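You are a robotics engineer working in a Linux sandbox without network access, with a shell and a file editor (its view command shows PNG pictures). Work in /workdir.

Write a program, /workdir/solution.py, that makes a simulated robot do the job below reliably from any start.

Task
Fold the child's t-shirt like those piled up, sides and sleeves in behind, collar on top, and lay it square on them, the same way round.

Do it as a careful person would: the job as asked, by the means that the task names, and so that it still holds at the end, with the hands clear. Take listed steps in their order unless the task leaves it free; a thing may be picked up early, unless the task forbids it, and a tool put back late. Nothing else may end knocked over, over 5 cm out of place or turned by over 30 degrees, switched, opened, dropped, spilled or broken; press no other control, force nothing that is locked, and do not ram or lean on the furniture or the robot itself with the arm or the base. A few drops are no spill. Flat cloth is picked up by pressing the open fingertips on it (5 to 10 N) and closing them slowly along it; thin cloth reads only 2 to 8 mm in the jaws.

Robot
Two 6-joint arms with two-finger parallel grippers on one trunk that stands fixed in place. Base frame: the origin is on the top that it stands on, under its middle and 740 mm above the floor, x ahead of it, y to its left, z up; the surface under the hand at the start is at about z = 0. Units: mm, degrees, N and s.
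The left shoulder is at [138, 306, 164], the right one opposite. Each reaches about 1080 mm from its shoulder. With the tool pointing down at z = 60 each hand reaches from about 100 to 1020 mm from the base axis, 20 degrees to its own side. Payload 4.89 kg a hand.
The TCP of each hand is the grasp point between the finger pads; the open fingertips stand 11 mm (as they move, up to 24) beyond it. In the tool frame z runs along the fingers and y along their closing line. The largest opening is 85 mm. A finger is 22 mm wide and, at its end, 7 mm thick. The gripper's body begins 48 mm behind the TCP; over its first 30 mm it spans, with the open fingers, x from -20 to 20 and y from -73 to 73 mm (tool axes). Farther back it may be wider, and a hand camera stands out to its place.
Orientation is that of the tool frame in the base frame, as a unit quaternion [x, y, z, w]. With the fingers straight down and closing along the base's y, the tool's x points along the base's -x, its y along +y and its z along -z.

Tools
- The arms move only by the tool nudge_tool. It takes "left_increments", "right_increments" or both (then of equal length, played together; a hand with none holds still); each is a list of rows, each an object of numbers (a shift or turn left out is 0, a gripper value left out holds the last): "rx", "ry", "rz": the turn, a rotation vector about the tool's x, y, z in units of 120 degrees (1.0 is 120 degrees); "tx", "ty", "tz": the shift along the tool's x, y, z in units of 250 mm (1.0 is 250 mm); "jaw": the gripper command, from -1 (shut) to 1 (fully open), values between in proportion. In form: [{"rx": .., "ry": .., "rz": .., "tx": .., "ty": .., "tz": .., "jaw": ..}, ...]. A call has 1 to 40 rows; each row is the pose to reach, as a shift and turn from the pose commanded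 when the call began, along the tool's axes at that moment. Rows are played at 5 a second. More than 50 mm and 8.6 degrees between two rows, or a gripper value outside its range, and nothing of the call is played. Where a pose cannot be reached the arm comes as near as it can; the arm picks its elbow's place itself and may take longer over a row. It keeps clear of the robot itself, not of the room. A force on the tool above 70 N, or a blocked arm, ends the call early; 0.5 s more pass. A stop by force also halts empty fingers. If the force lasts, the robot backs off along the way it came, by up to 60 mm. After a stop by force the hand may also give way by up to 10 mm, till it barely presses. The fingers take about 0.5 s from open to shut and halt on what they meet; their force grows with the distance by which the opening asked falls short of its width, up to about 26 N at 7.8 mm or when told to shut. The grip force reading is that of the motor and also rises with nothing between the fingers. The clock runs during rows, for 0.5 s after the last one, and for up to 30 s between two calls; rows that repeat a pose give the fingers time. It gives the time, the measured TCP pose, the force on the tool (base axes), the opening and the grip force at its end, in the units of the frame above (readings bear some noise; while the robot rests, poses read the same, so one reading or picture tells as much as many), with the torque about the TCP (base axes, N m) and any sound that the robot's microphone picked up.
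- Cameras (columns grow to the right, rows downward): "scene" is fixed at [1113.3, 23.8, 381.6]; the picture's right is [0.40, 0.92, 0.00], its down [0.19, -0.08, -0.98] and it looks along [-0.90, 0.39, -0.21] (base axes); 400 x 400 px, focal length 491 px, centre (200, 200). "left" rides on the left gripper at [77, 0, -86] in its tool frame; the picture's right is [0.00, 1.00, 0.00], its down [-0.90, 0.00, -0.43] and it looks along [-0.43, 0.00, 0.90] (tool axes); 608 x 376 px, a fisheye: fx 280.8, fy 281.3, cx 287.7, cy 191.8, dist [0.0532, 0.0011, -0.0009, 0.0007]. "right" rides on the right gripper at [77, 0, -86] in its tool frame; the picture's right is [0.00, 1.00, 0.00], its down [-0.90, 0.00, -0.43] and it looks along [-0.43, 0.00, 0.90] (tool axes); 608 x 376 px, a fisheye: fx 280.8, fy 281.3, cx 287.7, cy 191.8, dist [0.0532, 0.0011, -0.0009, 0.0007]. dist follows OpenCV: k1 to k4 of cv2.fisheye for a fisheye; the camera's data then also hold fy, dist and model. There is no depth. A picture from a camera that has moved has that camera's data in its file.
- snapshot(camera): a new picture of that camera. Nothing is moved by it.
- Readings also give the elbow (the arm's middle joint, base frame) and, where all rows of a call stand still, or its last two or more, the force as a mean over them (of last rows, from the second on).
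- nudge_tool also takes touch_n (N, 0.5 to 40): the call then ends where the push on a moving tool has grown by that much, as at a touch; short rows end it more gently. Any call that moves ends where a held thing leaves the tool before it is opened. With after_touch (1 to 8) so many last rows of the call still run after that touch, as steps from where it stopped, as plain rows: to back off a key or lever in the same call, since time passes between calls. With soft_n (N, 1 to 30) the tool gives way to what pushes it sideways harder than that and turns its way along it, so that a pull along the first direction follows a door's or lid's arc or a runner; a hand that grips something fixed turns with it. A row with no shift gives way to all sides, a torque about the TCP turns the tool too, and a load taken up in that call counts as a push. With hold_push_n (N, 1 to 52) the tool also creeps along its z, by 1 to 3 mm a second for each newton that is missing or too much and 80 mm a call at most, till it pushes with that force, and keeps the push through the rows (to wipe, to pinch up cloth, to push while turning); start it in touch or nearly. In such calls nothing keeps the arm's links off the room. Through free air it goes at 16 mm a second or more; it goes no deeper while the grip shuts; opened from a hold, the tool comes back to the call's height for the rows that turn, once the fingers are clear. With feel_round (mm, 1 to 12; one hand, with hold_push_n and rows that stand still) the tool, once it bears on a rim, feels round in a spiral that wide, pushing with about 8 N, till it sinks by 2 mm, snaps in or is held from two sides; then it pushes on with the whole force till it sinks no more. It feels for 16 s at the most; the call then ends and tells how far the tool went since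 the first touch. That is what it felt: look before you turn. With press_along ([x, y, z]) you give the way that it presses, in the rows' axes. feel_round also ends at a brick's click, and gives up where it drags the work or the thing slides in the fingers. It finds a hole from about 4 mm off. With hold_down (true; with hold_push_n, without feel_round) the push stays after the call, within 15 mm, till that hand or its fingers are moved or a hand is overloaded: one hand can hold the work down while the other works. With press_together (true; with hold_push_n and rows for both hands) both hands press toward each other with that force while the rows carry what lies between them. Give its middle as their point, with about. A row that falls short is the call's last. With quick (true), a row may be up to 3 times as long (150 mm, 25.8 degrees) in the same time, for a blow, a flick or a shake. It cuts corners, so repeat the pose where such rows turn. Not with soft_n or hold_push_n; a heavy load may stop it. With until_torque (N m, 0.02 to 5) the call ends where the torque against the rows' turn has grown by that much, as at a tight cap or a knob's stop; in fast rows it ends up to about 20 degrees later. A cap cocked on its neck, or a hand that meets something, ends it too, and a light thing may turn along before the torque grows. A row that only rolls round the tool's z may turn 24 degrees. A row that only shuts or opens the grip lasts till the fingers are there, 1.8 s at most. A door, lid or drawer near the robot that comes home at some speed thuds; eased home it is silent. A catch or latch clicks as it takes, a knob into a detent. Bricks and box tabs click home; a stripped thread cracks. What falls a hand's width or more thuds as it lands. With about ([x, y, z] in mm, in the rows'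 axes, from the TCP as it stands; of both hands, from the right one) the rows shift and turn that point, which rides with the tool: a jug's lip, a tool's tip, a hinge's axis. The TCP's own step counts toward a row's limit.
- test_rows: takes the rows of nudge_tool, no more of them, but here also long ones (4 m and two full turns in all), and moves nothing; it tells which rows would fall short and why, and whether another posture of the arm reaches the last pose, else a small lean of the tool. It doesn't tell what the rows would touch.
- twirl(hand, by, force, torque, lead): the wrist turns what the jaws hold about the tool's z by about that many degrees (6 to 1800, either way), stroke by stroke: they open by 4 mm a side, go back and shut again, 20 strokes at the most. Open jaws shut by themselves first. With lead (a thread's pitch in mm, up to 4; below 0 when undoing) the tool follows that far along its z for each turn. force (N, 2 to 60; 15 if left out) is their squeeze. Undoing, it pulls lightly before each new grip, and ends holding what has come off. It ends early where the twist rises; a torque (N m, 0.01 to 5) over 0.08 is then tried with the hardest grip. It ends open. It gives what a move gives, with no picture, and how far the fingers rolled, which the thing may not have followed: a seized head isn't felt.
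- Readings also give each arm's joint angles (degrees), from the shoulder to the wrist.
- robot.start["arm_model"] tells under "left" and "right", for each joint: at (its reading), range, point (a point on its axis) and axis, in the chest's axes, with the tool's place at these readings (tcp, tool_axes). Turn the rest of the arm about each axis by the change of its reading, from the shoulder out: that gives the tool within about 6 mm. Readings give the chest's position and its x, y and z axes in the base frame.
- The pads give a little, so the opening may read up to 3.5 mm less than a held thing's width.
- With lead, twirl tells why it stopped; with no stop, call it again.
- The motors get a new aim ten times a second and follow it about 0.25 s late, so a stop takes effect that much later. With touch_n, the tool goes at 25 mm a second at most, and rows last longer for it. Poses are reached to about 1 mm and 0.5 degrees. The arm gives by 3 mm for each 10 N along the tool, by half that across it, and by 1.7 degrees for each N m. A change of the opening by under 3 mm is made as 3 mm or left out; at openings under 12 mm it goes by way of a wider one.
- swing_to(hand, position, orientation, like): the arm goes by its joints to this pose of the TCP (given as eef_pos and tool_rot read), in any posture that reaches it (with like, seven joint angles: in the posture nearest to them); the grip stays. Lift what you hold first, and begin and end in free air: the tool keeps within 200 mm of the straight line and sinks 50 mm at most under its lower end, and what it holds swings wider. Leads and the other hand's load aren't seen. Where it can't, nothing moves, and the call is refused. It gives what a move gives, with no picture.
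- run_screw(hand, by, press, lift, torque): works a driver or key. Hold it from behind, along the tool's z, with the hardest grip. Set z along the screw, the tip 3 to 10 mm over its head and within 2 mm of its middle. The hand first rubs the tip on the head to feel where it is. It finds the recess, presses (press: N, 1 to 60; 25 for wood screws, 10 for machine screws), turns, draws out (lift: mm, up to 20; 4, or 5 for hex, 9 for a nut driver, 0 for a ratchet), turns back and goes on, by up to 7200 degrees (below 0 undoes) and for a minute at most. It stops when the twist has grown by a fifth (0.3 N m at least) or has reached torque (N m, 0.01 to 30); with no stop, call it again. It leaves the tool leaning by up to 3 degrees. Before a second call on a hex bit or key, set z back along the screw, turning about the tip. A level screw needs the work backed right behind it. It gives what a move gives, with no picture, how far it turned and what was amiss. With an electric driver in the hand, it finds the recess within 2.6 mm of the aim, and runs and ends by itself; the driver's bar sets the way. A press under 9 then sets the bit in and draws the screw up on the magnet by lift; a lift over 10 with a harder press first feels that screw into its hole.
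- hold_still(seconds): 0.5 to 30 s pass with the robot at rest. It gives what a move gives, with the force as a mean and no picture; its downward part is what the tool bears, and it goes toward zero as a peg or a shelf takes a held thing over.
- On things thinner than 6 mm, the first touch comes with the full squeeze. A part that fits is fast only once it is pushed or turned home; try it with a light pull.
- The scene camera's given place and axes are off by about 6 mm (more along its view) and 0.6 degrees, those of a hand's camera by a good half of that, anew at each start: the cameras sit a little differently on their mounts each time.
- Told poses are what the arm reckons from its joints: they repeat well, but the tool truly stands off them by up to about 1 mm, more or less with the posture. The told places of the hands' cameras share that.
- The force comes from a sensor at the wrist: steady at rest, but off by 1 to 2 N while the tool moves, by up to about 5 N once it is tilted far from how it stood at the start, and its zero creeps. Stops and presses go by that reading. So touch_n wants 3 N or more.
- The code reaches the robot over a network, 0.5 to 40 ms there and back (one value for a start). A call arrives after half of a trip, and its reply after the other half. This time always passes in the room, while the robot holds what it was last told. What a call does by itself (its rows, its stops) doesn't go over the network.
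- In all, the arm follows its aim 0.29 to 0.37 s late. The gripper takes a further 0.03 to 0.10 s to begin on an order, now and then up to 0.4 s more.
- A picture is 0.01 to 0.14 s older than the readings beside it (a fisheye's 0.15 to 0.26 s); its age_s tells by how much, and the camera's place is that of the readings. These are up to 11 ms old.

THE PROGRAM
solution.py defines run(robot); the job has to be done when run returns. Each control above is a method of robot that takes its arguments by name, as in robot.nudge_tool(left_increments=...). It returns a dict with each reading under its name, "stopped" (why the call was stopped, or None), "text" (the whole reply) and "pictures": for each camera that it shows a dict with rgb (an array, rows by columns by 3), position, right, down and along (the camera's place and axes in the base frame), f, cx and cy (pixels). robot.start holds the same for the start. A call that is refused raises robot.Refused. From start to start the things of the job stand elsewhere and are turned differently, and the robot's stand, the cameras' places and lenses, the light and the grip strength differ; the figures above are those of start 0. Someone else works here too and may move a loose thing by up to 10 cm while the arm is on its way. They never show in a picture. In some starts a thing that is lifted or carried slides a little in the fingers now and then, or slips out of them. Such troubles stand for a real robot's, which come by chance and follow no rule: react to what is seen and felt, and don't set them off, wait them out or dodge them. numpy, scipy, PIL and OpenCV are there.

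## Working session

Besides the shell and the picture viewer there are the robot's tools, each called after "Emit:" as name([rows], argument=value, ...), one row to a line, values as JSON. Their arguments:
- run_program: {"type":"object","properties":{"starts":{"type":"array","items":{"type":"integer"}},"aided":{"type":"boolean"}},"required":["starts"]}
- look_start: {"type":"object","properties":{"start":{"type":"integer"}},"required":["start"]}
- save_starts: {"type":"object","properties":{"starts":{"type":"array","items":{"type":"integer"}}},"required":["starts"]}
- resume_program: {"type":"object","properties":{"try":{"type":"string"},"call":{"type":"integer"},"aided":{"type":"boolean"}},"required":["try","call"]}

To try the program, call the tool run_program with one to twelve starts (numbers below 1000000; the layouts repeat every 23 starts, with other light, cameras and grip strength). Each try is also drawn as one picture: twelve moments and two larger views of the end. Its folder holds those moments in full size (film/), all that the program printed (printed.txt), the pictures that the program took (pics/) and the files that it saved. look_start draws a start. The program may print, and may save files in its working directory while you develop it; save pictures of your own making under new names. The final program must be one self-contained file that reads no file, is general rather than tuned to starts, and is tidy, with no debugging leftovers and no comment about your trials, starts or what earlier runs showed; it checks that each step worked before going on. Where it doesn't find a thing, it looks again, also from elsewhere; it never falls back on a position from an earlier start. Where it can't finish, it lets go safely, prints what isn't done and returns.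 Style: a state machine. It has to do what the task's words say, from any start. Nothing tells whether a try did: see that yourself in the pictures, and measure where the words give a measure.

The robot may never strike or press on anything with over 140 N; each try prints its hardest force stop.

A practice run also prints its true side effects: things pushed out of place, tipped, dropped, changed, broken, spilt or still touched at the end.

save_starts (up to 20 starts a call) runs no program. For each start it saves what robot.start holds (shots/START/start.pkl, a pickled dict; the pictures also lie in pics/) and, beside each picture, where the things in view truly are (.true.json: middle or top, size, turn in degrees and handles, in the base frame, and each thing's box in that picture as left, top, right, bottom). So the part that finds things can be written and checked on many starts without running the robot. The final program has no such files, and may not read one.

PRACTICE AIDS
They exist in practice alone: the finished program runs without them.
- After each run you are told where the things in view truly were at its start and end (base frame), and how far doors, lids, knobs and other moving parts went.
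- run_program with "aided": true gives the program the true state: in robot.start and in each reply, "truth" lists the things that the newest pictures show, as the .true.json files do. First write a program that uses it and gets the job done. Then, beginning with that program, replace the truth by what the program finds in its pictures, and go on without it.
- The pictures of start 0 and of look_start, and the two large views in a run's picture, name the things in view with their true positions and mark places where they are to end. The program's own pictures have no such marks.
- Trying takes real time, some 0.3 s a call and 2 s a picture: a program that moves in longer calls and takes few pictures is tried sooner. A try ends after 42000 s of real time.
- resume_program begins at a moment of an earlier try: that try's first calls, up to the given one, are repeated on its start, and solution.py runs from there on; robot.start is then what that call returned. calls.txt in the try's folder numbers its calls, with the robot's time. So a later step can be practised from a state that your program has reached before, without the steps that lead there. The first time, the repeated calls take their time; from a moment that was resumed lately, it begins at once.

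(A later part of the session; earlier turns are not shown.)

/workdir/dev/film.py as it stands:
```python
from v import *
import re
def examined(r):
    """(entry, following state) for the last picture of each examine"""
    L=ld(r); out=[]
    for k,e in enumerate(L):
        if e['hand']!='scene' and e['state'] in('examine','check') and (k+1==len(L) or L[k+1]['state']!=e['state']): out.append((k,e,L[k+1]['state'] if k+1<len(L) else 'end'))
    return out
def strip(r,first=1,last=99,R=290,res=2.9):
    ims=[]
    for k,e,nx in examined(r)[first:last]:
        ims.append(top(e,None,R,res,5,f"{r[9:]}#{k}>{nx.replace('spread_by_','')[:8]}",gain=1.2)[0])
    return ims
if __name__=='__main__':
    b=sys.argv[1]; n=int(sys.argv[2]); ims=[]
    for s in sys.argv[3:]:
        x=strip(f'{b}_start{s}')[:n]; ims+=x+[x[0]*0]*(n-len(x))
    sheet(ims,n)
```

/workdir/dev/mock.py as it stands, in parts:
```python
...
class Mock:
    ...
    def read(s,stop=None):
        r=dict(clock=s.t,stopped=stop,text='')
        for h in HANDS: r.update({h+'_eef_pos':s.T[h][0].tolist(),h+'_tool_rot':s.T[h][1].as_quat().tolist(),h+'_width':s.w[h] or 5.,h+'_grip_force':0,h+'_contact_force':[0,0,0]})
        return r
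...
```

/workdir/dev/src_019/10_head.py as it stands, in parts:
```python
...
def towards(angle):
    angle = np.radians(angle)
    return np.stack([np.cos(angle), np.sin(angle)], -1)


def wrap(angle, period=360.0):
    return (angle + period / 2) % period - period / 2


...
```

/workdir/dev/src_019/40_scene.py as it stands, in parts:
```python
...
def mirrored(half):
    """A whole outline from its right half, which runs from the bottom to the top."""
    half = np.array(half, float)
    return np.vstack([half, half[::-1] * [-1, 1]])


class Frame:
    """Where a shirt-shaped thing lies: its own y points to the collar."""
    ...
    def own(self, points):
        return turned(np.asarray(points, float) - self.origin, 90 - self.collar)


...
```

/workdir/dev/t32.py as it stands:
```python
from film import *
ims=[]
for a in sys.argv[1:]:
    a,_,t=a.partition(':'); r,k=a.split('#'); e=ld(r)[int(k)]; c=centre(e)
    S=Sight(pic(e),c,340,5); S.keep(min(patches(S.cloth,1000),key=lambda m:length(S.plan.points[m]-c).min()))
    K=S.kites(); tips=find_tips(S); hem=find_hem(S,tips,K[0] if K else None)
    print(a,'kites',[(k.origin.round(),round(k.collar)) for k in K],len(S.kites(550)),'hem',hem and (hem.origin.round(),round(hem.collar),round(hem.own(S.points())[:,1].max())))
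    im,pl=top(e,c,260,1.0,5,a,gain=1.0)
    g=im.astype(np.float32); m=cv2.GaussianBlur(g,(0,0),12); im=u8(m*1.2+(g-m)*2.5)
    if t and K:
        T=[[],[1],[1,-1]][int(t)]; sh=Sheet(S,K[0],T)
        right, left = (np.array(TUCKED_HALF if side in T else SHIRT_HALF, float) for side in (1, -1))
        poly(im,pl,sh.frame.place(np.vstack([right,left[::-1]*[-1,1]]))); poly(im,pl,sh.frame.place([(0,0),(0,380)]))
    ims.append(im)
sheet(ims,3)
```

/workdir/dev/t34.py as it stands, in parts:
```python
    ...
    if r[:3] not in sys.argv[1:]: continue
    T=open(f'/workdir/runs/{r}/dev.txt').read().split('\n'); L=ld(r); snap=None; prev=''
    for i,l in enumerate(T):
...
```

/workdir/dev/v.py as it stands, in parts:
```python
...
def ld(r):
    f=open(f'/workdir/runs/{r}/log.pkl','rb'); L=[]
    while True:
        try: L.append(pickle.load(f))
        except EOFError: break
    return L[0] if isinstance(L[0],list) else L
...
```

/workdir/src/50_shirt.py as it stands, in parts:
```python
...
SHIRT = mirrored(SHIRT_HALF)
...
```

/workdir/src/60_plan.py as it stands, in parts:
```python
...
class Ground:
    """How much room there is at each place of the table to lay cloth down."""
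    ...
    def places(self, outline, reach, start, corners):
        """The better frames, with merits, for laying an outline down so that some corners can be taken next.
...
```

```bash
cd /workdir; for s in 333 312 335; do echo "--- $s"; grep -v "^cpu" runs/021_start$s/dev.txt | cut -c1-230 | grep -E "^== (spread|draw|tuck|fold|turn|stack)|SETBACK|^move|^pile" | paste -sd' ' | sed 's/== /\n/g' | cut -c1-250; done; cat dev/mock.py | head -80
```

```text
--- 333
pile (array([381.,  40.]), 116) [(46, np.float64(462.0)), (136, np.float64(294.0)), (-44, np.float64(490.0))] [191.21525969 198.95449671] 
draw_out move -13  [100. 100.] -60 {'right': ([154.0, 136.0], [130.0, 0.0, -0.0], [100.0, 100.0, 10.0, 30.0, 5.0, 0.0], 40.0)} 
spread_by_ends move -51  [ 80. -20.] -30 {'left': ([113.0, 86.0], [33.0, 3.0, 2.0], [179.0, 151.0, 8.0, -20.0, 1.0, -2.0], 40.0), 'right': ([257.0, -251.0], [8.0, 6.0, 1.0], [-19.0, -191.0, 8.0, -44.0, -5.0, 18.0], 40.0)} 
spread_by_cuffs move -147  [ 320. -280.] 135 {'left': ([179.0, 140.0], [-6.0, 0.0, -0.0], [423.0, -177.0, 8.0, -61.0, 0.0, 0.0], 10), 'right': ([246.0, -218.0], [30.0, 2.0, 1.0], [217.0, -383.0, 8.0, -1.0, 22.0, 42.0], 10)} SETBACK the left hand fell
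spread_by_ends move -77 flip [ 160. -240.] 75 {'left': ([186.0, 51.0], [4.0, 0.0, 0.0], [20.0, -202.0, 8.0, 60.0, 26.0, 22.0], 10), 'right': ([323.0, -270.0], [32.0, 0.0, 0.0], [300.0, -278.0, 8.0, 83.0, 5.0, -37.0], 10)} 
spread_by_corner 
spread_by_cuffs move -99 flip [ 140. -300.] 60 {'left': ([103.0, -9.0], [28.0, 16.0, 9.0], [14.0, -228.0, 8.0, 48.0, 22.0, 27.0], 10), 'right': ([309.0, -261.0], [47.0, 0.0, 0.0], [266.0, -372.0, 8.0, 68.0, 11.0, -18.0], 10)} 
spread_by_hem move -161  [  80. -140.] -30 {'left': ([381.0, -183.0], [-81.0, -0.0, 0.0], [146.0, -26.0, 8.0, 14.0, 4.0, 0.0], 40.0), 'right': ([188.0, -50.0], [9.0, -0.0, -0.0], [14.0, -254.0, 8.0, 85.0, -16.0, 36.0], 40.0)} 
tuck_side move -36  [  55. -122.] -33 {'left': ([304.0, -356.0], [-33.0, 12.0, -8.0], [303.0, -358.0, 9.0, -33.0, 23.0, 5.0], 40.0), 'right': ([41.0, -172.0], [147.0, -12.0, 8.0], [39.0, -173.0, 9.0, 147.0, 0.0, 11.0], 40.0)} 
tuck_side move -10  [  52. -123.] -35 {'left': ([363.0, -265.0], [-35.0, -0.0, 0.0], [365.0, -263.0, 9.0, -35.0, 1.0, 1.0], 40.0), 'right': ([94.0, -91.0], [-35.0, 7.0, -5.0], [94.0, -89.0, 9.0, -35.0, 5.0, -4.0], 40.0)} 
fold_in_half move -49  [ 160. -100.] -60 {'left': ([246.0, -200.0], [-125.0, 17.0, 24.0], [206.0, -93.0, 15.0, -150.0, 6.0, 3.0], 40.0), 'right': ([198.0, -269.0], [55.0, 8.0, 11.0], [131.0, -136.0, 15.0, 30.0, -10.0, 4.0], 40.0)} 
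stack move -15  [428. -49.] 117 {'left': ([217.0, -68.0], [-149.0, 0.0, 0.0], [365.0, -48.0, 56.0, 27.0, -14.0, 13.0], 40.0), 'right': ([124.0, -125.0], [31.0, -1.0, -1.0], [464.0, 2.0, 56.0, 192.0, 4.0, -5.0], 40.0)}
--- 312
pile (array([417.,  58.]), 137) [(45, np.float64(470.0)), (135, np.float64(358.0)), (-45, np.float64(478.0))] [211.40746359 171.06098301] 
draw_out move 2  [120.  80.] -60 {'right': ([187.0, 105.0], [137.0, 0.0, 0.0], [120.0, 80.0, 10.0, 30.0, 1.0, 1.0], 40.0)} 
spread_by_ends move -29  [100. -40.] -30 {'left': ([130.0, 72.0], [33.0, 2.0, 1.0], [198.0, 130.0, 8.0, -20.0, 0.0, 0.0], 40.0), 'right': ([275.0, -263.0], [4.0, 5.0, 0.0], [2.0, -210.0, 8.0, -50.0, -4.0, 24.0], 40.0)} 
spread_by_cuffs move -94  [ 160. -280.] 75 {'left': ([196.0, 117.0], [-9.0, 0.0, 0.0], [300.0, -318.0, 8.0, -123.0, 9.0, 7.0], 10), 'right': ([258.0, -248.0], [29.0, 4.0, 2.0], [20.0, -242.0, 8.0, -87.0, 10.0, 15.0], 10)} 
spread_by_hem move -72  [120. -60.] -45 {'left': ([341.0, -59.0], [-95.0, 1.0, 13.0], [210.0, 30.0, 8.0, -34.0, 0.0, 0.0], 40.0), 'right': ([125.0, 6.0], [30.0, 9.0, 5.0], [30.0, -150.0, 8.0, 91.0, 1.0, 11.0], 40.0)} 
tuck_side move -25  [ 96. -42.] -46 {'left': ([65.0, -95.0], [-46.0, 10.0, -10.0], [63.0, -96.0, 9.0, -45.0, 21.0, 2.0], 40.0), 'right': ([291.0, -321.0], [134.0, 10.0, -10.0], [291.0, -323.0, 9.0, 134.0, 12.0, 1.0], 40.0)} 
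tuck_side move -3  [100. -41.] -47 {'left': ([148.0, -17.0], [-47.0, 0.0, -0.0], [149.0, -15.0, 9.0, -47.0, 0.0, -0.0], 40.0), 'right': ([372.0, -246.0], [-47.0, 0.0, 0.0], [374.0, -245.0, 9.0, -47.0, 0.0, 0.0], 40.0)} 
fold_in_half move -44  [ 140. -120.] -30 {'left': ([279.0, -153.0], [-136.0, 11.0, 10.0], [179.0, -87.0, 15.0, -120.0, 5.0, 9.0], 40.0), 'right': ([211.0, -217.0], [44.0, 4.0, 4.0], [131.0, -170.0, 15.0, 60.0, -1.0, 2.0], 40.0)} 
stack move -61  [492. -13.] 137 {'left': ([172.0, -64.0], [-119.0, 12.0, 22.0], [425.0, -42.0, 56.0, 47.0, -21.0, -11.0], 40.0), 'right': ([108.0, -179.0], [-119.0, 3.0, 5.0], [516.0, 56.0, 56.0, 47.0, 2.0, -1.0], 40.0)} SETBACK the left hand fell sh
--- 335
pile (array([412.,  66.]), 137) [(45, np.float64(470.0)), (135, np.float64(406.0)), (-45, np.float64(470.0))] [213.850894   177.34418902] 
draw_out move 2  [120.  80.] -60 {'right': ([185.0, 114.0], [137.0, 0.0, 0.0], [120.0, 80.0, 10.0, 30.0, 1.0, 1.0], 40.0)} 
spread_by_ends move -32 flip [ 80. -40.] -15 {'left': ([120.0, 76.0], [15.0, 3.0, 1.0], [130.0, 147.0, 8.0, -26.0, 3.0, -6.0], 40.0), 'right': ([277.0, -247.0], [9.0, 3.0, 0.0], [30.0, -227.0, 8.0, -32.0, -9.0, 22.0], 40.0)} 
spread_by_corner 
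spread_by_cuffs move -34 flip [ 100. -140.] -15 {'left': ([122.0, 121.0], [-8.0, 0.0, -0.0], [130.0, -27.0, 8.0, -33.0, 2.0, -0.0], 40.0), 'right': ([153.0, -92.0], [-98.0, 0.0, 0.0], [70.0, -253.0, 8.0, -114.0, 12.0, 19.0], 40.0)} 
spread_by_corner 
spread_by_cuffs move -64 flip [ 120. -240.] 45 {'left': ([112.0, 7.0], [-1.0, 13.0, -0.0], [17.0, -137.0, 8.0, 20.0, 21.0, -0.0], 10), 'right': ([251.0, -311.0], [9.0, 12.0, 2.0], [223.0, -343.0, 8.0, 33.0, 19.0, -5.0], 10)} 
spread_by_cuffs move -85  [100. -40.] -30 {'left': ([369.0, -121.0], [-78.0, 0.0, 0.0], [194.0, 122.0, 8.0, -17.0, 0.0, 0.0], 40.0), 'right': ([38.0, -117.0], [75.0, -1.0, -3.0], [6.0, -202.0, 8.0, 136.0, -6.0, 22.0], 40.0)} 
spread_by_hem move -115  [180. 180.] -90 {'left': ([356.0, -88.0], [-84.0, 0.0, 0.0], [58.0, 180.0, 8.0, 52.0, 19.0, -12.0], 40.0), 'right': ([219.0, -256.0], [6.0, 14.0, 1.0], [302.0, 180.0, 8.0, 135.0, 1.0, -0.0], 40.0)} 
spread_by_corner 
spread_by_cuffs move -132  [ 120. -120.] -30 {'left': ([291.0, 171.0], [-91.0, 0.0, 0.0], [192.0, 6.0, 8.0, -76.0, 0.0, 0.0], 10), 'right': ([47.0, -80.0], [100.0, 2.0, -11.0], [48.0, -246.0, 8.0, 114.0, 7.0, 41.0], 10)} 
spread_by_corner 
spread_by_cuffs SETBACK the arms have no room for the move SETBACK the arms have no room for the move 
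draw_out move -4  [120.  80.] -60 {'right': ([352.0, -173.0], [-80.0, 0.0, 0.0], [120.0, 80.0, 10.0, 30.0, 1.0, 1.0], 40.0)} 
spread_by_ends move -46  [ 100. -120.] -15 {'left': ([136.0, 77.0], [25.0, 0.0, 0.0], [138.0, 20.0, 8.0, -7.0, 1.0, 1.0], 10), 'right': ([231.0, -238.0], [6.0, 9.0, 1.0], [62.0, -260.0, 8.0, -25.0, 7.0, 30.0], 10)} 
spread_by_cuffs move -101  [ 160. -280.] 75 {'left': ([150.0, 12.0], [2.0, 1.0, 0.0], [300.0, -318.0, 8.0, -118.0, 9.0, 7.0], 10), 'right': ([235.0, -311.0], [27.0, 12.0, 6.0], [20.0, -242.0, 8.0, -92.0, 9.0, 14.0], 10)} 
spread_by_hem move -93  [140. -20.] -45 {'left': ([324.0, -62.0], [-93.0, 1.0, 16.0], [226.0, 66.0, 8.0, -30.0, 0.0, 0.0], 40.0), 'right': ([119.0, 2.0], [32.0, 10.0, 6.0], [54.0, -106.0, 8.0, 95.0, 1.0, -5.0], 40.0)} 
spread_by_hem move -85  [140. -20.] -45 {'left': ([202.0, 64.0], [3.0, 0.0, 0.0], [224.0, 64.0, 8.0, -1.0, 0.0, 0.0], 40.0), 'right': ([62.0, -93.0], [93.0, 0.0, -7.0], [56.0, -104.0, 8.0, 89.0, 2.0, -6.0], 40.0)} 
spread_by_corner 
spread_by_cuffs move -54  [ 160. -280.] 75 {'left': ([396.0, -203.0], [53.0, 0.0, 0.0], [321.0, -323.0, 8.0, 54.0, 7.0, 3.0], 40.0), 'right': ([99.0, -121.0], [134.0, -0.0, 0.0], [-1.0, -237.0, 8.0, 135.0, -4.0, 15.0], 40.0)}
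import sys,glob,os,json,pickle,time
sys.path.insert(0,'/workdir/dev')
from v import *
class Mock:
    class Refused(Exception): pass
    def __init__(s,n):
        d=pickle.load(open(f'/workdir/shots/{n}/start.pkl','rb')); e=shot(n,'left')
        s.T={h:(np.array(d[h+'_eef_pos'],float),Rotation.from_quat(d[h+'_tool_rot'])) for h in HANDS}; s.w=dict.fromkeys(HANDS,85.); s.t=0; s.minroom=99
        p=[t for t in e['truth'] if t['name'].startswith('folded')]
        s.pile=Frame(p[0]['centre'][:2],p[0]['yaw']+90) if p else Frame((696,309),126)
        P=[pic(shot(n,h)) for h in HANDS]; s.table=find_table(P,np.array([(60,420),(60,-420),s.pile.origin]))
        if n in (11,13): s.table=[(towards(45),468),(towards(-45),476)]
        if n==2: s.table=[(towards(45),860),(towards(-45),476)]
        c=np.array(tee(e['truth'])['centre'][:2]); k=np.array(tee(e['truth'])['own_corners'][3][:2]); F=Frame(c,heading(k-c))
        s.poly=F.place([(0,115),(70,45),(100,-20),(60,-90),(-40,-100),(-100,-30),(-70,45)]); s.kite=None
        s.cam=d['pictures']['left']; s.start=s.read(); s.start['pictures']={h:s.shot(h) for h in HANDS}
    def read(s,stop=None):
        r=dict(clock=s.t,stopped=stop,text='')
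        for h in HANDS: r.update({h+'_eef_pos':s.T[h][0].tolist(),h+'_tool_rot':s.T[h][1].as_quat().tolist(),h+'_width':s.w[h] or 5.,h+'_grip_force':0,h+'_contact_force':[0,0,0]})
        return r
    def nudge_tool(s,**k):
        n=0; paths={}
        for h in HANDS:
            rows=k.get(h+'_increments')
            if not rows: continue
            assert len(rows)<=40; n=len(rows); p0,r0=s.T[h]; paths[h]=[]
            for row in rows:
                p=p0+r0.apply([250*row.get(a,0) for a in('tx','ty','tz')]); r=r0*Rotation.from_rotvec([120*row.get(a,0) for a in('rx','ry','rz')],degrees=True)
                if length(p-s.T[h][0])>50 or np.degrees((r*s.T[h][1].inv()).magnitude())>8.6: raise s.Refused('step %s %s'%(length(p-s.T[h][0]),np.degrees((r*s.T[h][1].inv()).magnitude())))
                s.T[h]=p,r
                if 'jaw' in row: assert -1<=row['jaw']<=1; s.w[h]=(row['jaw']+1)*42.5
        s.t+=n*.2+.5; return s.read()
    def shot(s,h):
        p,r=s.T[h]; pos=p+r.apply([77,0,-86]); A=r.apply([[0,1,0],[-.9025,0,-.4307],[-.4307,0,.9025]]); c=s.cam
        v,u=np.mgrid[:376,:608]; xy=np.stack([(u-c['cx'])/c['f'],(v-c['cy'])/c['fy']],-1); td=length(xy)+1e-9; th=td.copy()
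        for _ in range(5): th=td/np.polyval([*c['dist'][::-1],1],th**2)
        ray=np.concatenate([xy/td[...,None]*np.sin(th)[...,None],np.cos(th)[...,None]],-1)@A
        def hit(z): return pos[:2]+ray[...,:2]*((z-pos[2])/np.minimum(ray[...,2],-1e-3))[...,None]
        im=np.where((table_margin(s.table,hit(0))>0)[...,None],[150,135,105],[210,190,160]).astype(float); pl=Plan((400,0),900,1.5)
        def paint(P,z,col): im[pl.sample(pl.fill(P),hit(z))>.5]=col
        def kite(F,z): paint(F.place([(0,33),(-30,3),(0,-35)]),z,(215,175,60)); paint(F.place([(0,33),(30,3),(0,-35)]),z,(195,85,70))
        z=getattr(s,'z',4)
        if z<50:
            paint(s.poly,z,(50,110,150))
            if s.kite: kite(s.kite,z)
        paint(s.pile.place(PILE_OUTLINE),36,(50,110,150)); kite(Frame(s.pile.place(PILE_KITE),s.pile.collar),36)
        if getattr(s,'top',0): paint(s.poly,55,(50,110,150)); kite(s.kite,55)
        return dict(c,rgb=im.astype(np.uint8),position=pos,right=A[0],down=A[1],along=A[2])
    def test_rows(s,**k):
        assert all(len(v)<=40 for v in k.values()); return dict(text='')
    def snapshot(s,camera): return dict(s.read(),pictures={camera:s.shot(camera)})
def trial(n,facedown=False,verbose=False):
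    pass
    import functools
    R=Mock(n); J=Job(R); log=[]; cur=[None]; lay0=J.lay; play0=J.hands.play
    def play(rows,*a,**k):
        full={h:rows[h] if h in rows else np.repeat(J.hands.aim[h][None],len(next(iter(rows.values()))),0) for h in HANDS}
        m=margins(full).min()
        if m<5: log.append('ROOM%.0f'%m+':'+sys._getframe(2).f_code.co_name+'/'+sys._getframe(3).f_code.co_name)
        return play0(rows,*a,**k)
    J.hands.play=play; side=[]; up=[not facedown]
    def flipped(move):
        l,r=move.carries['left'],move.carries['right']
        return bool((left_of(l.grip.place-r.grip.place)@(J.sight.points().mean(0)-l.grip.place)>0)!=(left_of(l.keys[-1,:2]-r.keys[-1,:2])@towards(move.frame.collar)>0))
    def lay(move,*a):
        lay0(move,*a); F=move.frame; st=cur[0]; log.append('(%d,%d,%d m%d l%d)'%(*F.origin,F.collar,move.merit,max(length(c.keys[:,4:]).max() for c in move.carries.values()))); R.kite=None; print(st,log[-1],file=sys.stderr) if verbose else 0
        R.z=4; R.top=0
        if st in('draw_out','turn_about','lift_off','recover'): R.poly=F.place([(-5,-12),(30,25),(40,90),(75,170),(80,300),(60,402),(-20,365),(-65,300),(-70,180),(-30,90),(-40,20)]); J.held=F.origin
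        elif st=='spread_by_ends':
            c=min(move.carries.values(),key=lambda c:length(c.grip.place-J.held)); sg=-np.sign(F.own(c.keys[-1,:2])[0])*1.0
            R.poly=F.place(np.array([(-222,-10),(-120,20),(0,5),(215,-12),(100,110),(90,170),(150,205),(105,262),(0,235),(-115,190),(-150,110),(-215,60)])*[sg,1]); up[0]=(sg>0)!=facedown
            if up[0]: R.kite=Frame(F.place((sg*-40,125)),F.collar+sg*45)
        elif st in('spread_by_corner','spread_by_cuffs'):
            R.poly=F.place(mirrored([(1,-10),(215,-15),(200,45),(140,55),(140,245)])); up[0]^=flipped(move)
        elif st=='spread_by_hem' or st.startswith('tuck'):
            if st=='spread_by_hem': side.clear(); J.G=Frame(F.place((0,-27)),F.collar)
            else: side.append(int(np.sign(J.G.own(move.carries['left'].keys[-1,:2])[0])))
            r,l=(np.array(TUCKED_HALF if s in side else SHIRT_HALF,float) for s in(1,-1))
            R.poly=J.G.place(np.vstack([r,l[::-1]*[-1,1]]))
            if st=='spread_by_hem': up[0]^=flipped(move)
```

```bash
cd /workdir; rm -f view/a.png; cd dev; OMP_NUM_THREADS=1 python t32.py 021_start335#17:0 021_start335#29:0 021_start335#31:0 021_start333#10:0 021_start312#10:0 021_start310#16
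```

```text
021_start335#17 kites [(array([183., -50.]), -90)] 1 hem (array([190., 225.]), -93, 378)
021_start335#29 kites [(array([ 317., -171.]), -39)] 1 hem (array([111.,   7.]), -42, 379)
021_start335#31 kites [(array([ 315., -188.]), -41)] 1 hem None
021_start333#10 kites [] 0 hem None
021_start312#10 kites [(array([ 290., -236.]), -44)] 1 hem (array([ 95., -41.]), -46, 388)
021_start310#16 kites [(array([411.,  43.]), 101), (array([ 166., -142.]), 140)] 0 hem None
```

View /workdir/view/a.png

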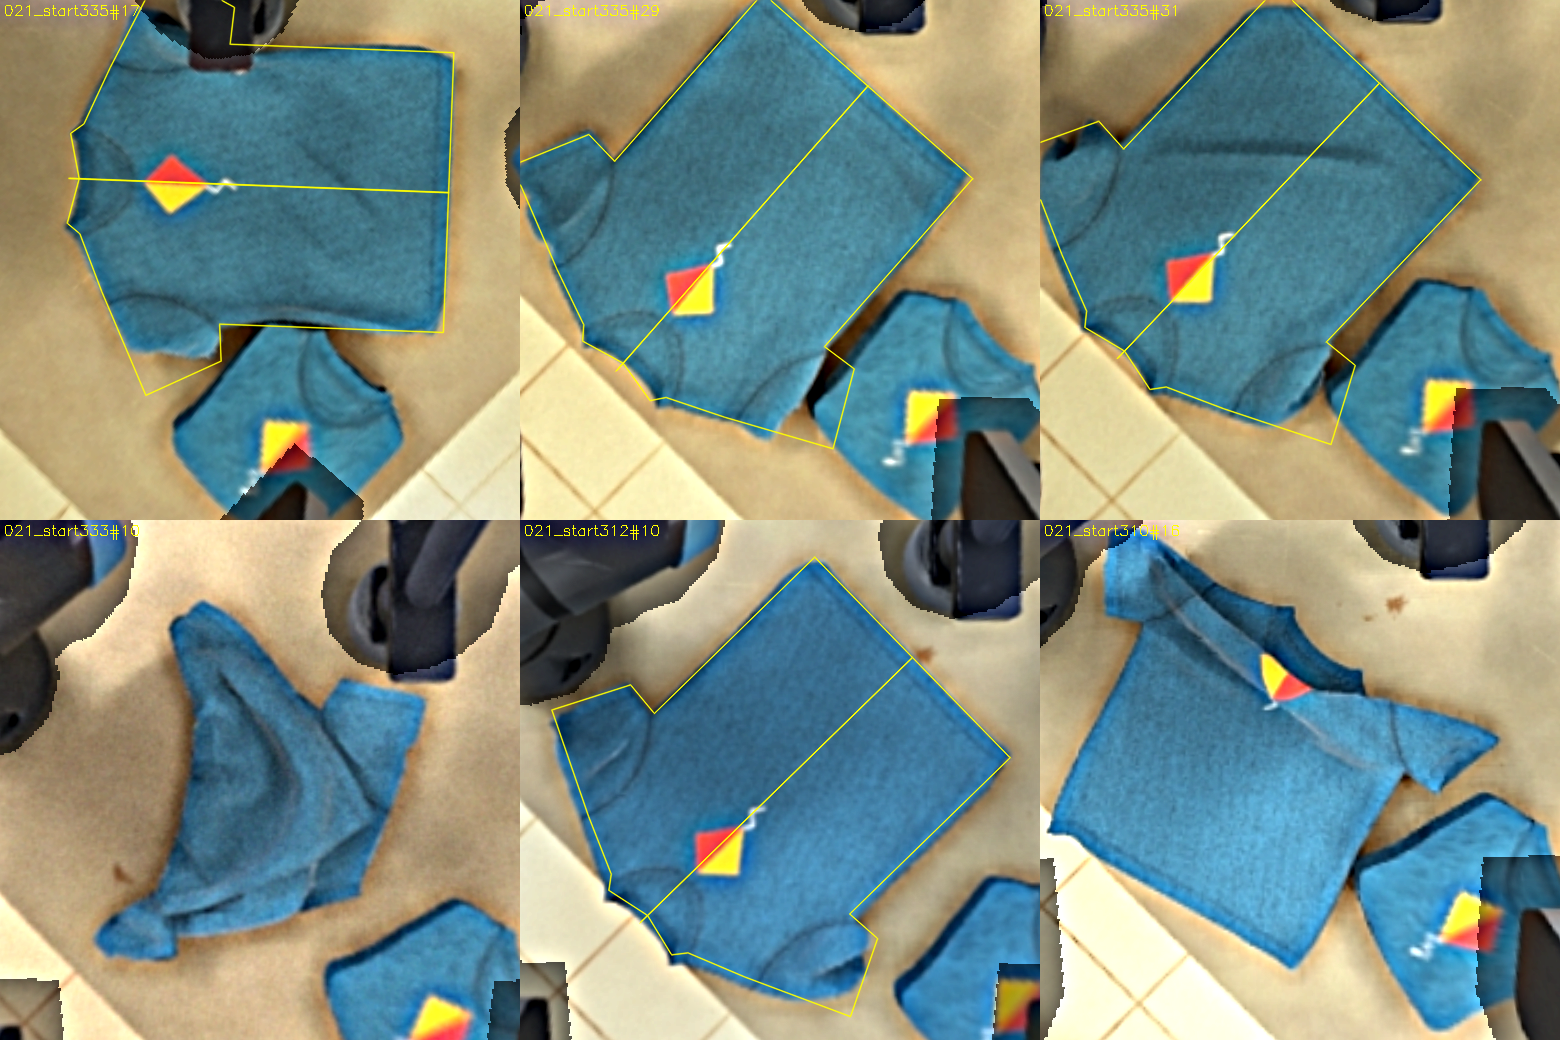

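```bash
cd /workdir/dev; cat > t35.py <<'EOF'
from v import *
import time
cases={'310':((382,45),116,[(45,470),(135,382),(-45,478)]),'333':((381,40),116,[(46,462),(136,294),(-44,490)]),'335':((412,66),137,[(45,470),(135,406),(-45,470)]),'A':((705,321),126,[(45,860),(-45,476)])}
for k,(o,c,t) in cases.items():
    G=Ground([(towards(a),d) for a,d in t],Frame(o,c)); t0=time.time()
    m,f=G.places(SHIRT-[0,27],118,353+110,mirrored([(60,310)]))
    print(k,'hem',round(time.time()-t0,1),[(int(a),int(m[f[:,2]==a].max()),f[f[:,2]==a][m[f[:,2]==a].argmax(),:2].astype(int).tolist()) for a in np.unique(f[:,2])][:12])
    for span,drag in((370,110),(290,60)):
        shape = mirrored([(50, -60), (210, -15), (170, 50), (140, 70), (145, 265)])
        if drag==60: shape=np.clip(shape,[-180,-1e9],[180,1e9])
        m,f=G.places(shape,span/2-10,300+drag,mirrored([(120,225)]))
        print(k,'cuffs',span,[(int(a),int(m[f[:,2]==a].max()),f[f[:,2]==a][m[f[:,2]==a].argmax(),:2].astype(int).tolist()) for a in np.unique(f[:,2])][:14])
EOF
OMP_NUM_THREADS=1 python t35.py; sed -n 80,130p mock.py
```

```text
310 hem 0.4 [(75, -76, [120, -340]), (90, -80, [180, -320]), (300, -73, [140, -20]), (315, -43, [120, -60]), (330, -79, [80, -120])]
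310 cuffs 370 [(30, -56, [120, -260]), (45, -63, [120, -260]), (60, -83, [140, -280]), (330, -52, [140, -120])]
310 cuffs 290 [(30, -40, [100, -240]), (45, -35, [120, -260]), (60, -34, [140, -300]), (75, -58, [160, -320]), (135, -67, [320, -280]), (330, -52, [140, -120])]
333 hem 0.4 [(75, -76, [120, -340]), (300, -77, [140, -20]), (315, -38, [120, -80]), (330, -68, [80, -140])]
333 cuffs 370 [(30, -48, [120, -260]), (45, -65, [120, -260]), (60, -73, [140, -280]), (330, -53, [140, -140])]
333 cuffs 290 [(30, -41, [100, -240]), (45, -41, [120, -260]), (60, -34, [140, -300]), (75, -61, [160, -320]), (120, -78, [280, -320]), (135, -62, [320, -280]), (330, -53, [140, -140])]
335 hem 0.4 [(45, -57, [100, -280]), (60, -38, [120, -320]), (75, -55, [160, -320]), (90, -47, [200, -320]), (105, -69, [220, -120]), (270, -70, [180, 180]), (285, -72, [160, 140]), (300, -53, [160, 0]), (315, -28, [120, -40]), (330, -56, [80, -100])]
335 cuffs 370 [(0, -55, [80, -140]), (15, -61, [120, -200]), (30, -44, [100, -240]), (45, -49, [120, -240]), (60, -59, [140, -240]), (75, -67, [180, -240]), (330, -29, [120, -100]), (345, -23, [100, -140])]
335 cuffs 290 [(0, -29, [80, -160]), (15, -35, [100, -200]), (30, -16, [120, -240]), (45, -6, [140, -240]), (60, -14, [140, -260]), (75, -17, [160, -260]), (90, -33, [200, -280]), (135, -49, [340, -240]), (240, -36, [260, -20]), (330, -29, [120, -100]), (345, -22, [100, -140])]
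A hem 0.3 [(0, 43, [160, 40]), (15, 43, [160, 0]), (30, 43, [180, -40]), (45, 44, [240, -60]), (60, 47, [280, -120]), (75, 43, [280, -120]), (90, 42, [320, -100]), (105, 42, [360, -100]), (120, 43, [420, -80]), (135, 47, [460, -100]), (150, 43, [460, -40]), (165, 39, [520, 60])]
A cuffs 370 [(0, 44, [240, 40]), (15, 45, [240, 0]), (30, 47, [280, -40]), (45, 44, [260, -40]), (60, 42, [280, -20]), (75, 41, [300, -20]), (90, 43, [320, -60]), (105, 45, [360, -60]), (120, 49, [420, -80]), (135, 49, [440, -60]), (150, 44, [480, 0]), (165, 30, [500, 40]), (180, 39, [480, 100]), (195, 40, [460, 120])]
A cuffs 290 [(0, 45, [240, 40]), (15, 46, [240, 0]), (30, 47, [280, -40]), (45, 47, [280, -60]), (60, 46, [300, -60]), (75, 45, [320, -60]), (90, 44, [340, -60]), (105, 47, [380, -80]), (120, 48, [420, -80]), (135, 48, [440, -60]), (150, 48, [460, -40]), (165, 47, [460, 0]), (180, 44, [440, 40]), (195, 43, [420, 60])]
            if st=='spread_by_hem': up[0]^=flipped(move)
            if up[0]: R.kite=Frame(J.G.place(SHIRT_KITE),J.G.collar)
        elif st in('fold_in_half','turn_packet','stack'):
            R.top=st=='stack'; R.z=55 if R.top else 14; G=Frame(F.place((0,-WAIST_LINE)),F.collar); R.poly=G.place(np.maximum(mirrored([(82,0),(82,WAIST_LINE),(97,352),*SHIRT_HALF[5:]] if R.top else TUCKED_HALF),[-999,WAIST_LINE])); R.kite=Frame(G.place(SHIRT_KITE),G.collar)
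    J.lay=lay
    pat0=J.hands.push
    def pat(p):
        pat0(p); log.append('(l%s)'%[int(length(c.keys[:,4:]).max()) for c in p.values()]); G=Frame(R.kite.place(-SHIRT_KITE),R.kite.collar); R.poly=G.place(np.maximum(mirrored(TUCKED_HALF),[-999,WAIST_LINE]))
    J.hands.push=pat
    for name in 'survey examine draw_out spread_by_ends spread_by_corner spread_by_cuffs spread_by_hem unroll_hem tuck_side fold_in_half turn_packet stack check recover tuck_again lift_off pat_square'.split():
        def wr(f,name):
          @functools.wraps(f)
          def w():
            cur[0]=name; t0=time.time()
            if name!='examine': log.append(name.replace('spread_by_','').replace('_side',''))
            if len(log)>36: return None
            r=f(); dt=time.time()-t0
            if dt>6: log.append('%.0fs'%dt)
            return r
          return w
        if hasattr(J,name): setattr(J,name,wr(getattr(J,name),name))
    J.state=J.survey
    J.run(); print(n,'t=%.0f'%R.t,' '.join(log),flush=True)
if __name__=='__main__':
    for a in sys.argv[1:]: trial(int(a.rstrip('d')),a.endswith('d'))
```

```bash
cd /workdir/dev; grep -n "PACKET_STROKE =\|PACKET_STROKE$\|packet.size / 2 +" src_016/* src_018/* src_019/* | cut -c1-200; cat > t36.py <<'EOF'
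from v import *
import re,os
for r in sorted(os.listdir('/workdir/runs')):
    if r[:3] not in sys.argv[1:]: continue
    T=open(f'/workdir/runs/{r}/dev.txt').read().split('\n'); box=None
    for i,l in enumerate(T):
        if l.startswith('Box'): box=eval(l[4:l.index('}')+1])
        if l=='== stack':
            mv=next((x for x in T[i+1:i+14] if x.startswith('move')),None)
            if not mv: continue
            m=re.search(r'\[ *(-?[\d.]+) +(-?[\d.]+) *\] (-?\d+)',mv); F=Frame((float(m[1]),float(m[2])),float(m[3])); stroke=list(eval(mv[mv.index('{'):]).values())[0][-1]
            j=next((j for j in range(i+1,len(T)) if T[j].startswith('== ')),None)
            if j is None or T[j]!='== check': continue
            k=next((k for k in range(j+1,len(T)) if T[k].startswith('== ') and T[k][3:] not in('check','pat_square')),len(T))
            B=[eval(x[4:x.index('}')+1]) for x in T[j:k] if x.startswith('Box')]
            if not B: continue
            b=B[0]; z=B[-1]
            print(r,'stroke',stroke,'landed',F.own(b['frame'][0]).round(),'turn',round(wrap(b['frame'][1]-F.collar)),'len',box['length'],b['length'],'base',box['base'],b['base'],'kite',box['kite'],b['kite'],'flare',[x['flare'] for x in B],'exc',z['excess'],'lack',z['lack'],'w',z['width'])
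EOF
OMP_NUM_THREADS=1 python t36.py 018 019 020 021
```

```text
src_019/60_plan.py:6:STRIP_INSET, PACKET_INSET, PACKET_STROKE = 38.0, 28.0, 40.0
src_019/60_plan.py:303:    target = Frame(pile.place((0, -packet.size / 2 + 4)), pile.collar)
019_start220 stroke 40.0 landed [5. 1.] turn 0 len 209.0 200.0 base 179.0 176.0 kite [5.0, 101.0] [1.0, 89.0] flare [35.0, 21.0] exc 5.0 lack 6.0 w 188.0
019_start234 stroke 40.0 landed [-0.  3.] turn -1 len 209.0 204.0 base 163.0 166.0 kite [-4.0, 100.0] [-7.0, 92.0] flare [30.0, 24.0, 22.0] exc 6.0 lack 6.0 w 178.0
019_start235 stroke 25.0 landed [ 7. -7.] turn 2 len 212.0 205.0 base 169.0 175.0 kite [-1.0, 107.0] [4.0, 102.0] flare [34.0, 21.0] exc 3.0 lack 8.0 w 188.0
019_start236 stroke 8 landed [ 5. -1.] turn -2 len 202.0 189.0 base 174.0 176.0 kite [11.0, 92.0] [11.0, 82.0] flare [29.0, 20.0] exc 5.0 lack 5.0 w 186.0
019_start237 stroke 25.0 landed [-1.  2.] turn 0 len 212.0 208.0 base 177.0 177.0 kite [-8.0, 103.0] [-8.0, 98.0] flare [34.0, 22.0, 18.0] exc 4.0 lack 7.0 w 189.0
019_start239 stroke 25.0 landed [-2. -5.] turn -1 len 206.0 203.0 base 172.0 170.0 kite [3.0, 102.0] [3.0, 98.0] flare [33.0, 20.0] exc 6.0 lack 7.0 w 181.0
019_start247 stroke 8 landed [-2.  1.] turn 4 len 219.0 208.0 base 170.0 166.0 kite [3.0, 109.0] [6.0, 98.0] flare [32.0, 24.0, 20.0] exc 4.0 lack 7.0 w 178.0
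020_start254 stroke 40.0 landed [ 3. -4.] turn -3 len 217.0 207.0 base 156.0 160.0 kite [-4.0, 112.0] [-5.0, 97.0] flare [29.0, 27.0, 24.0] exc 5.0 lack 8.0 w 175.0
021_start276 stroke 40.0 landed [-2.  1.] turn -1 len 201.0 201.0 base 162.0 161.0 kite [-2.0, 97.0] [-5.0, 92.0] flare [38.0, 23.0, 22.0] exc 6.0 lack 6.0 w 174.0
021_start278 stroke 40.0 landed [4. 6.] turn -2 len 203.0 194.0 base 162.0 164.0 kite [12.0, 92.0] [9.0, 81.0] flare [30.0, 23.0, 20.0] exc 5.0 lack 6.0 w 173.0
021_start280 stroke 40.0 landed [-3.  3.] turn -6 len 203.0 199.0 base 158.0 166.0 kite [2.0, 93.0] [3.0, 79.0] flare [50.0, 31.0, 30.0, 31.0, 33.0, 29.0] exc 5.0 lack 9.0 w 184.0
021_start281 stroke 40.0 landed [  5. -10.] turn 3 len 198.0 203.0 base 154.0 163.0 kite [1.0, 100.0] [0.0, 95.0] flare [27.0, 19.0] exc 5.0 lack 6.0 w 176.0
021_start283 stroke 40.0 landed [ -0. -11.] turn 3 len 209.0 204.0 base 175.0 181.0 kite [-16.0, 101.0] [-20.0, 88.0] flare [27.0, 22.0, 21.0, 18.0, 21.0, 17.0] exc 5.0 lack 7.0 w 186.0
021_start288 stroke 40.0 landed [  3. -15.] turn 4 len 205.0 200.0 base 165.0 170.0 kite [8.0, 98.0] [-3.0, 78.0] flare [44.0, 38.0, 37.0, 35.0, 37.0, 33.0] exc 4.0 lack 12.0 w 194.0
021_start291 stroke 8 landed [ 3. -5.] turn 0 len 204.0 202.0 base 160.0 173.0 kite [14.0, 97.0] [7.0, 98.0] flare [27.0, 22.0] exc 7.0 lack 6.0 w 178.0
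021_start295 stroke 40.0 landed [ -9. -11.] turn 0 len 206.0 200.0 base 182.0 181.0 kite [1.0, 99.0] [2.0, 89.0] flare [46.0, 31.0, 28.0, 23.0, 22.0, 22.0] exc 4.0 lack 7.0 w 192.0
021_start295 stroke 40.0 landed [-0. -9.] turn 4 len 214.0 201.0 base 172.0 171.0 kite [-3.0, 107.0] [-3.0, 94.0] flare [40.0, 29.0, 28.0, 25.0, 28.0, 23.0] exc 7.0 lack 6.0 w 181.0
021_start333 stroke 40.0 landed [ 4. -9.] turn -2 len 209.0 203.0 base 165.0 167.0 kite [11.0, 99.0] [5.0, 93.0] flare [51.0, 32.0, 25.0] exc 5.0 lack 7.0 w 181.0
```

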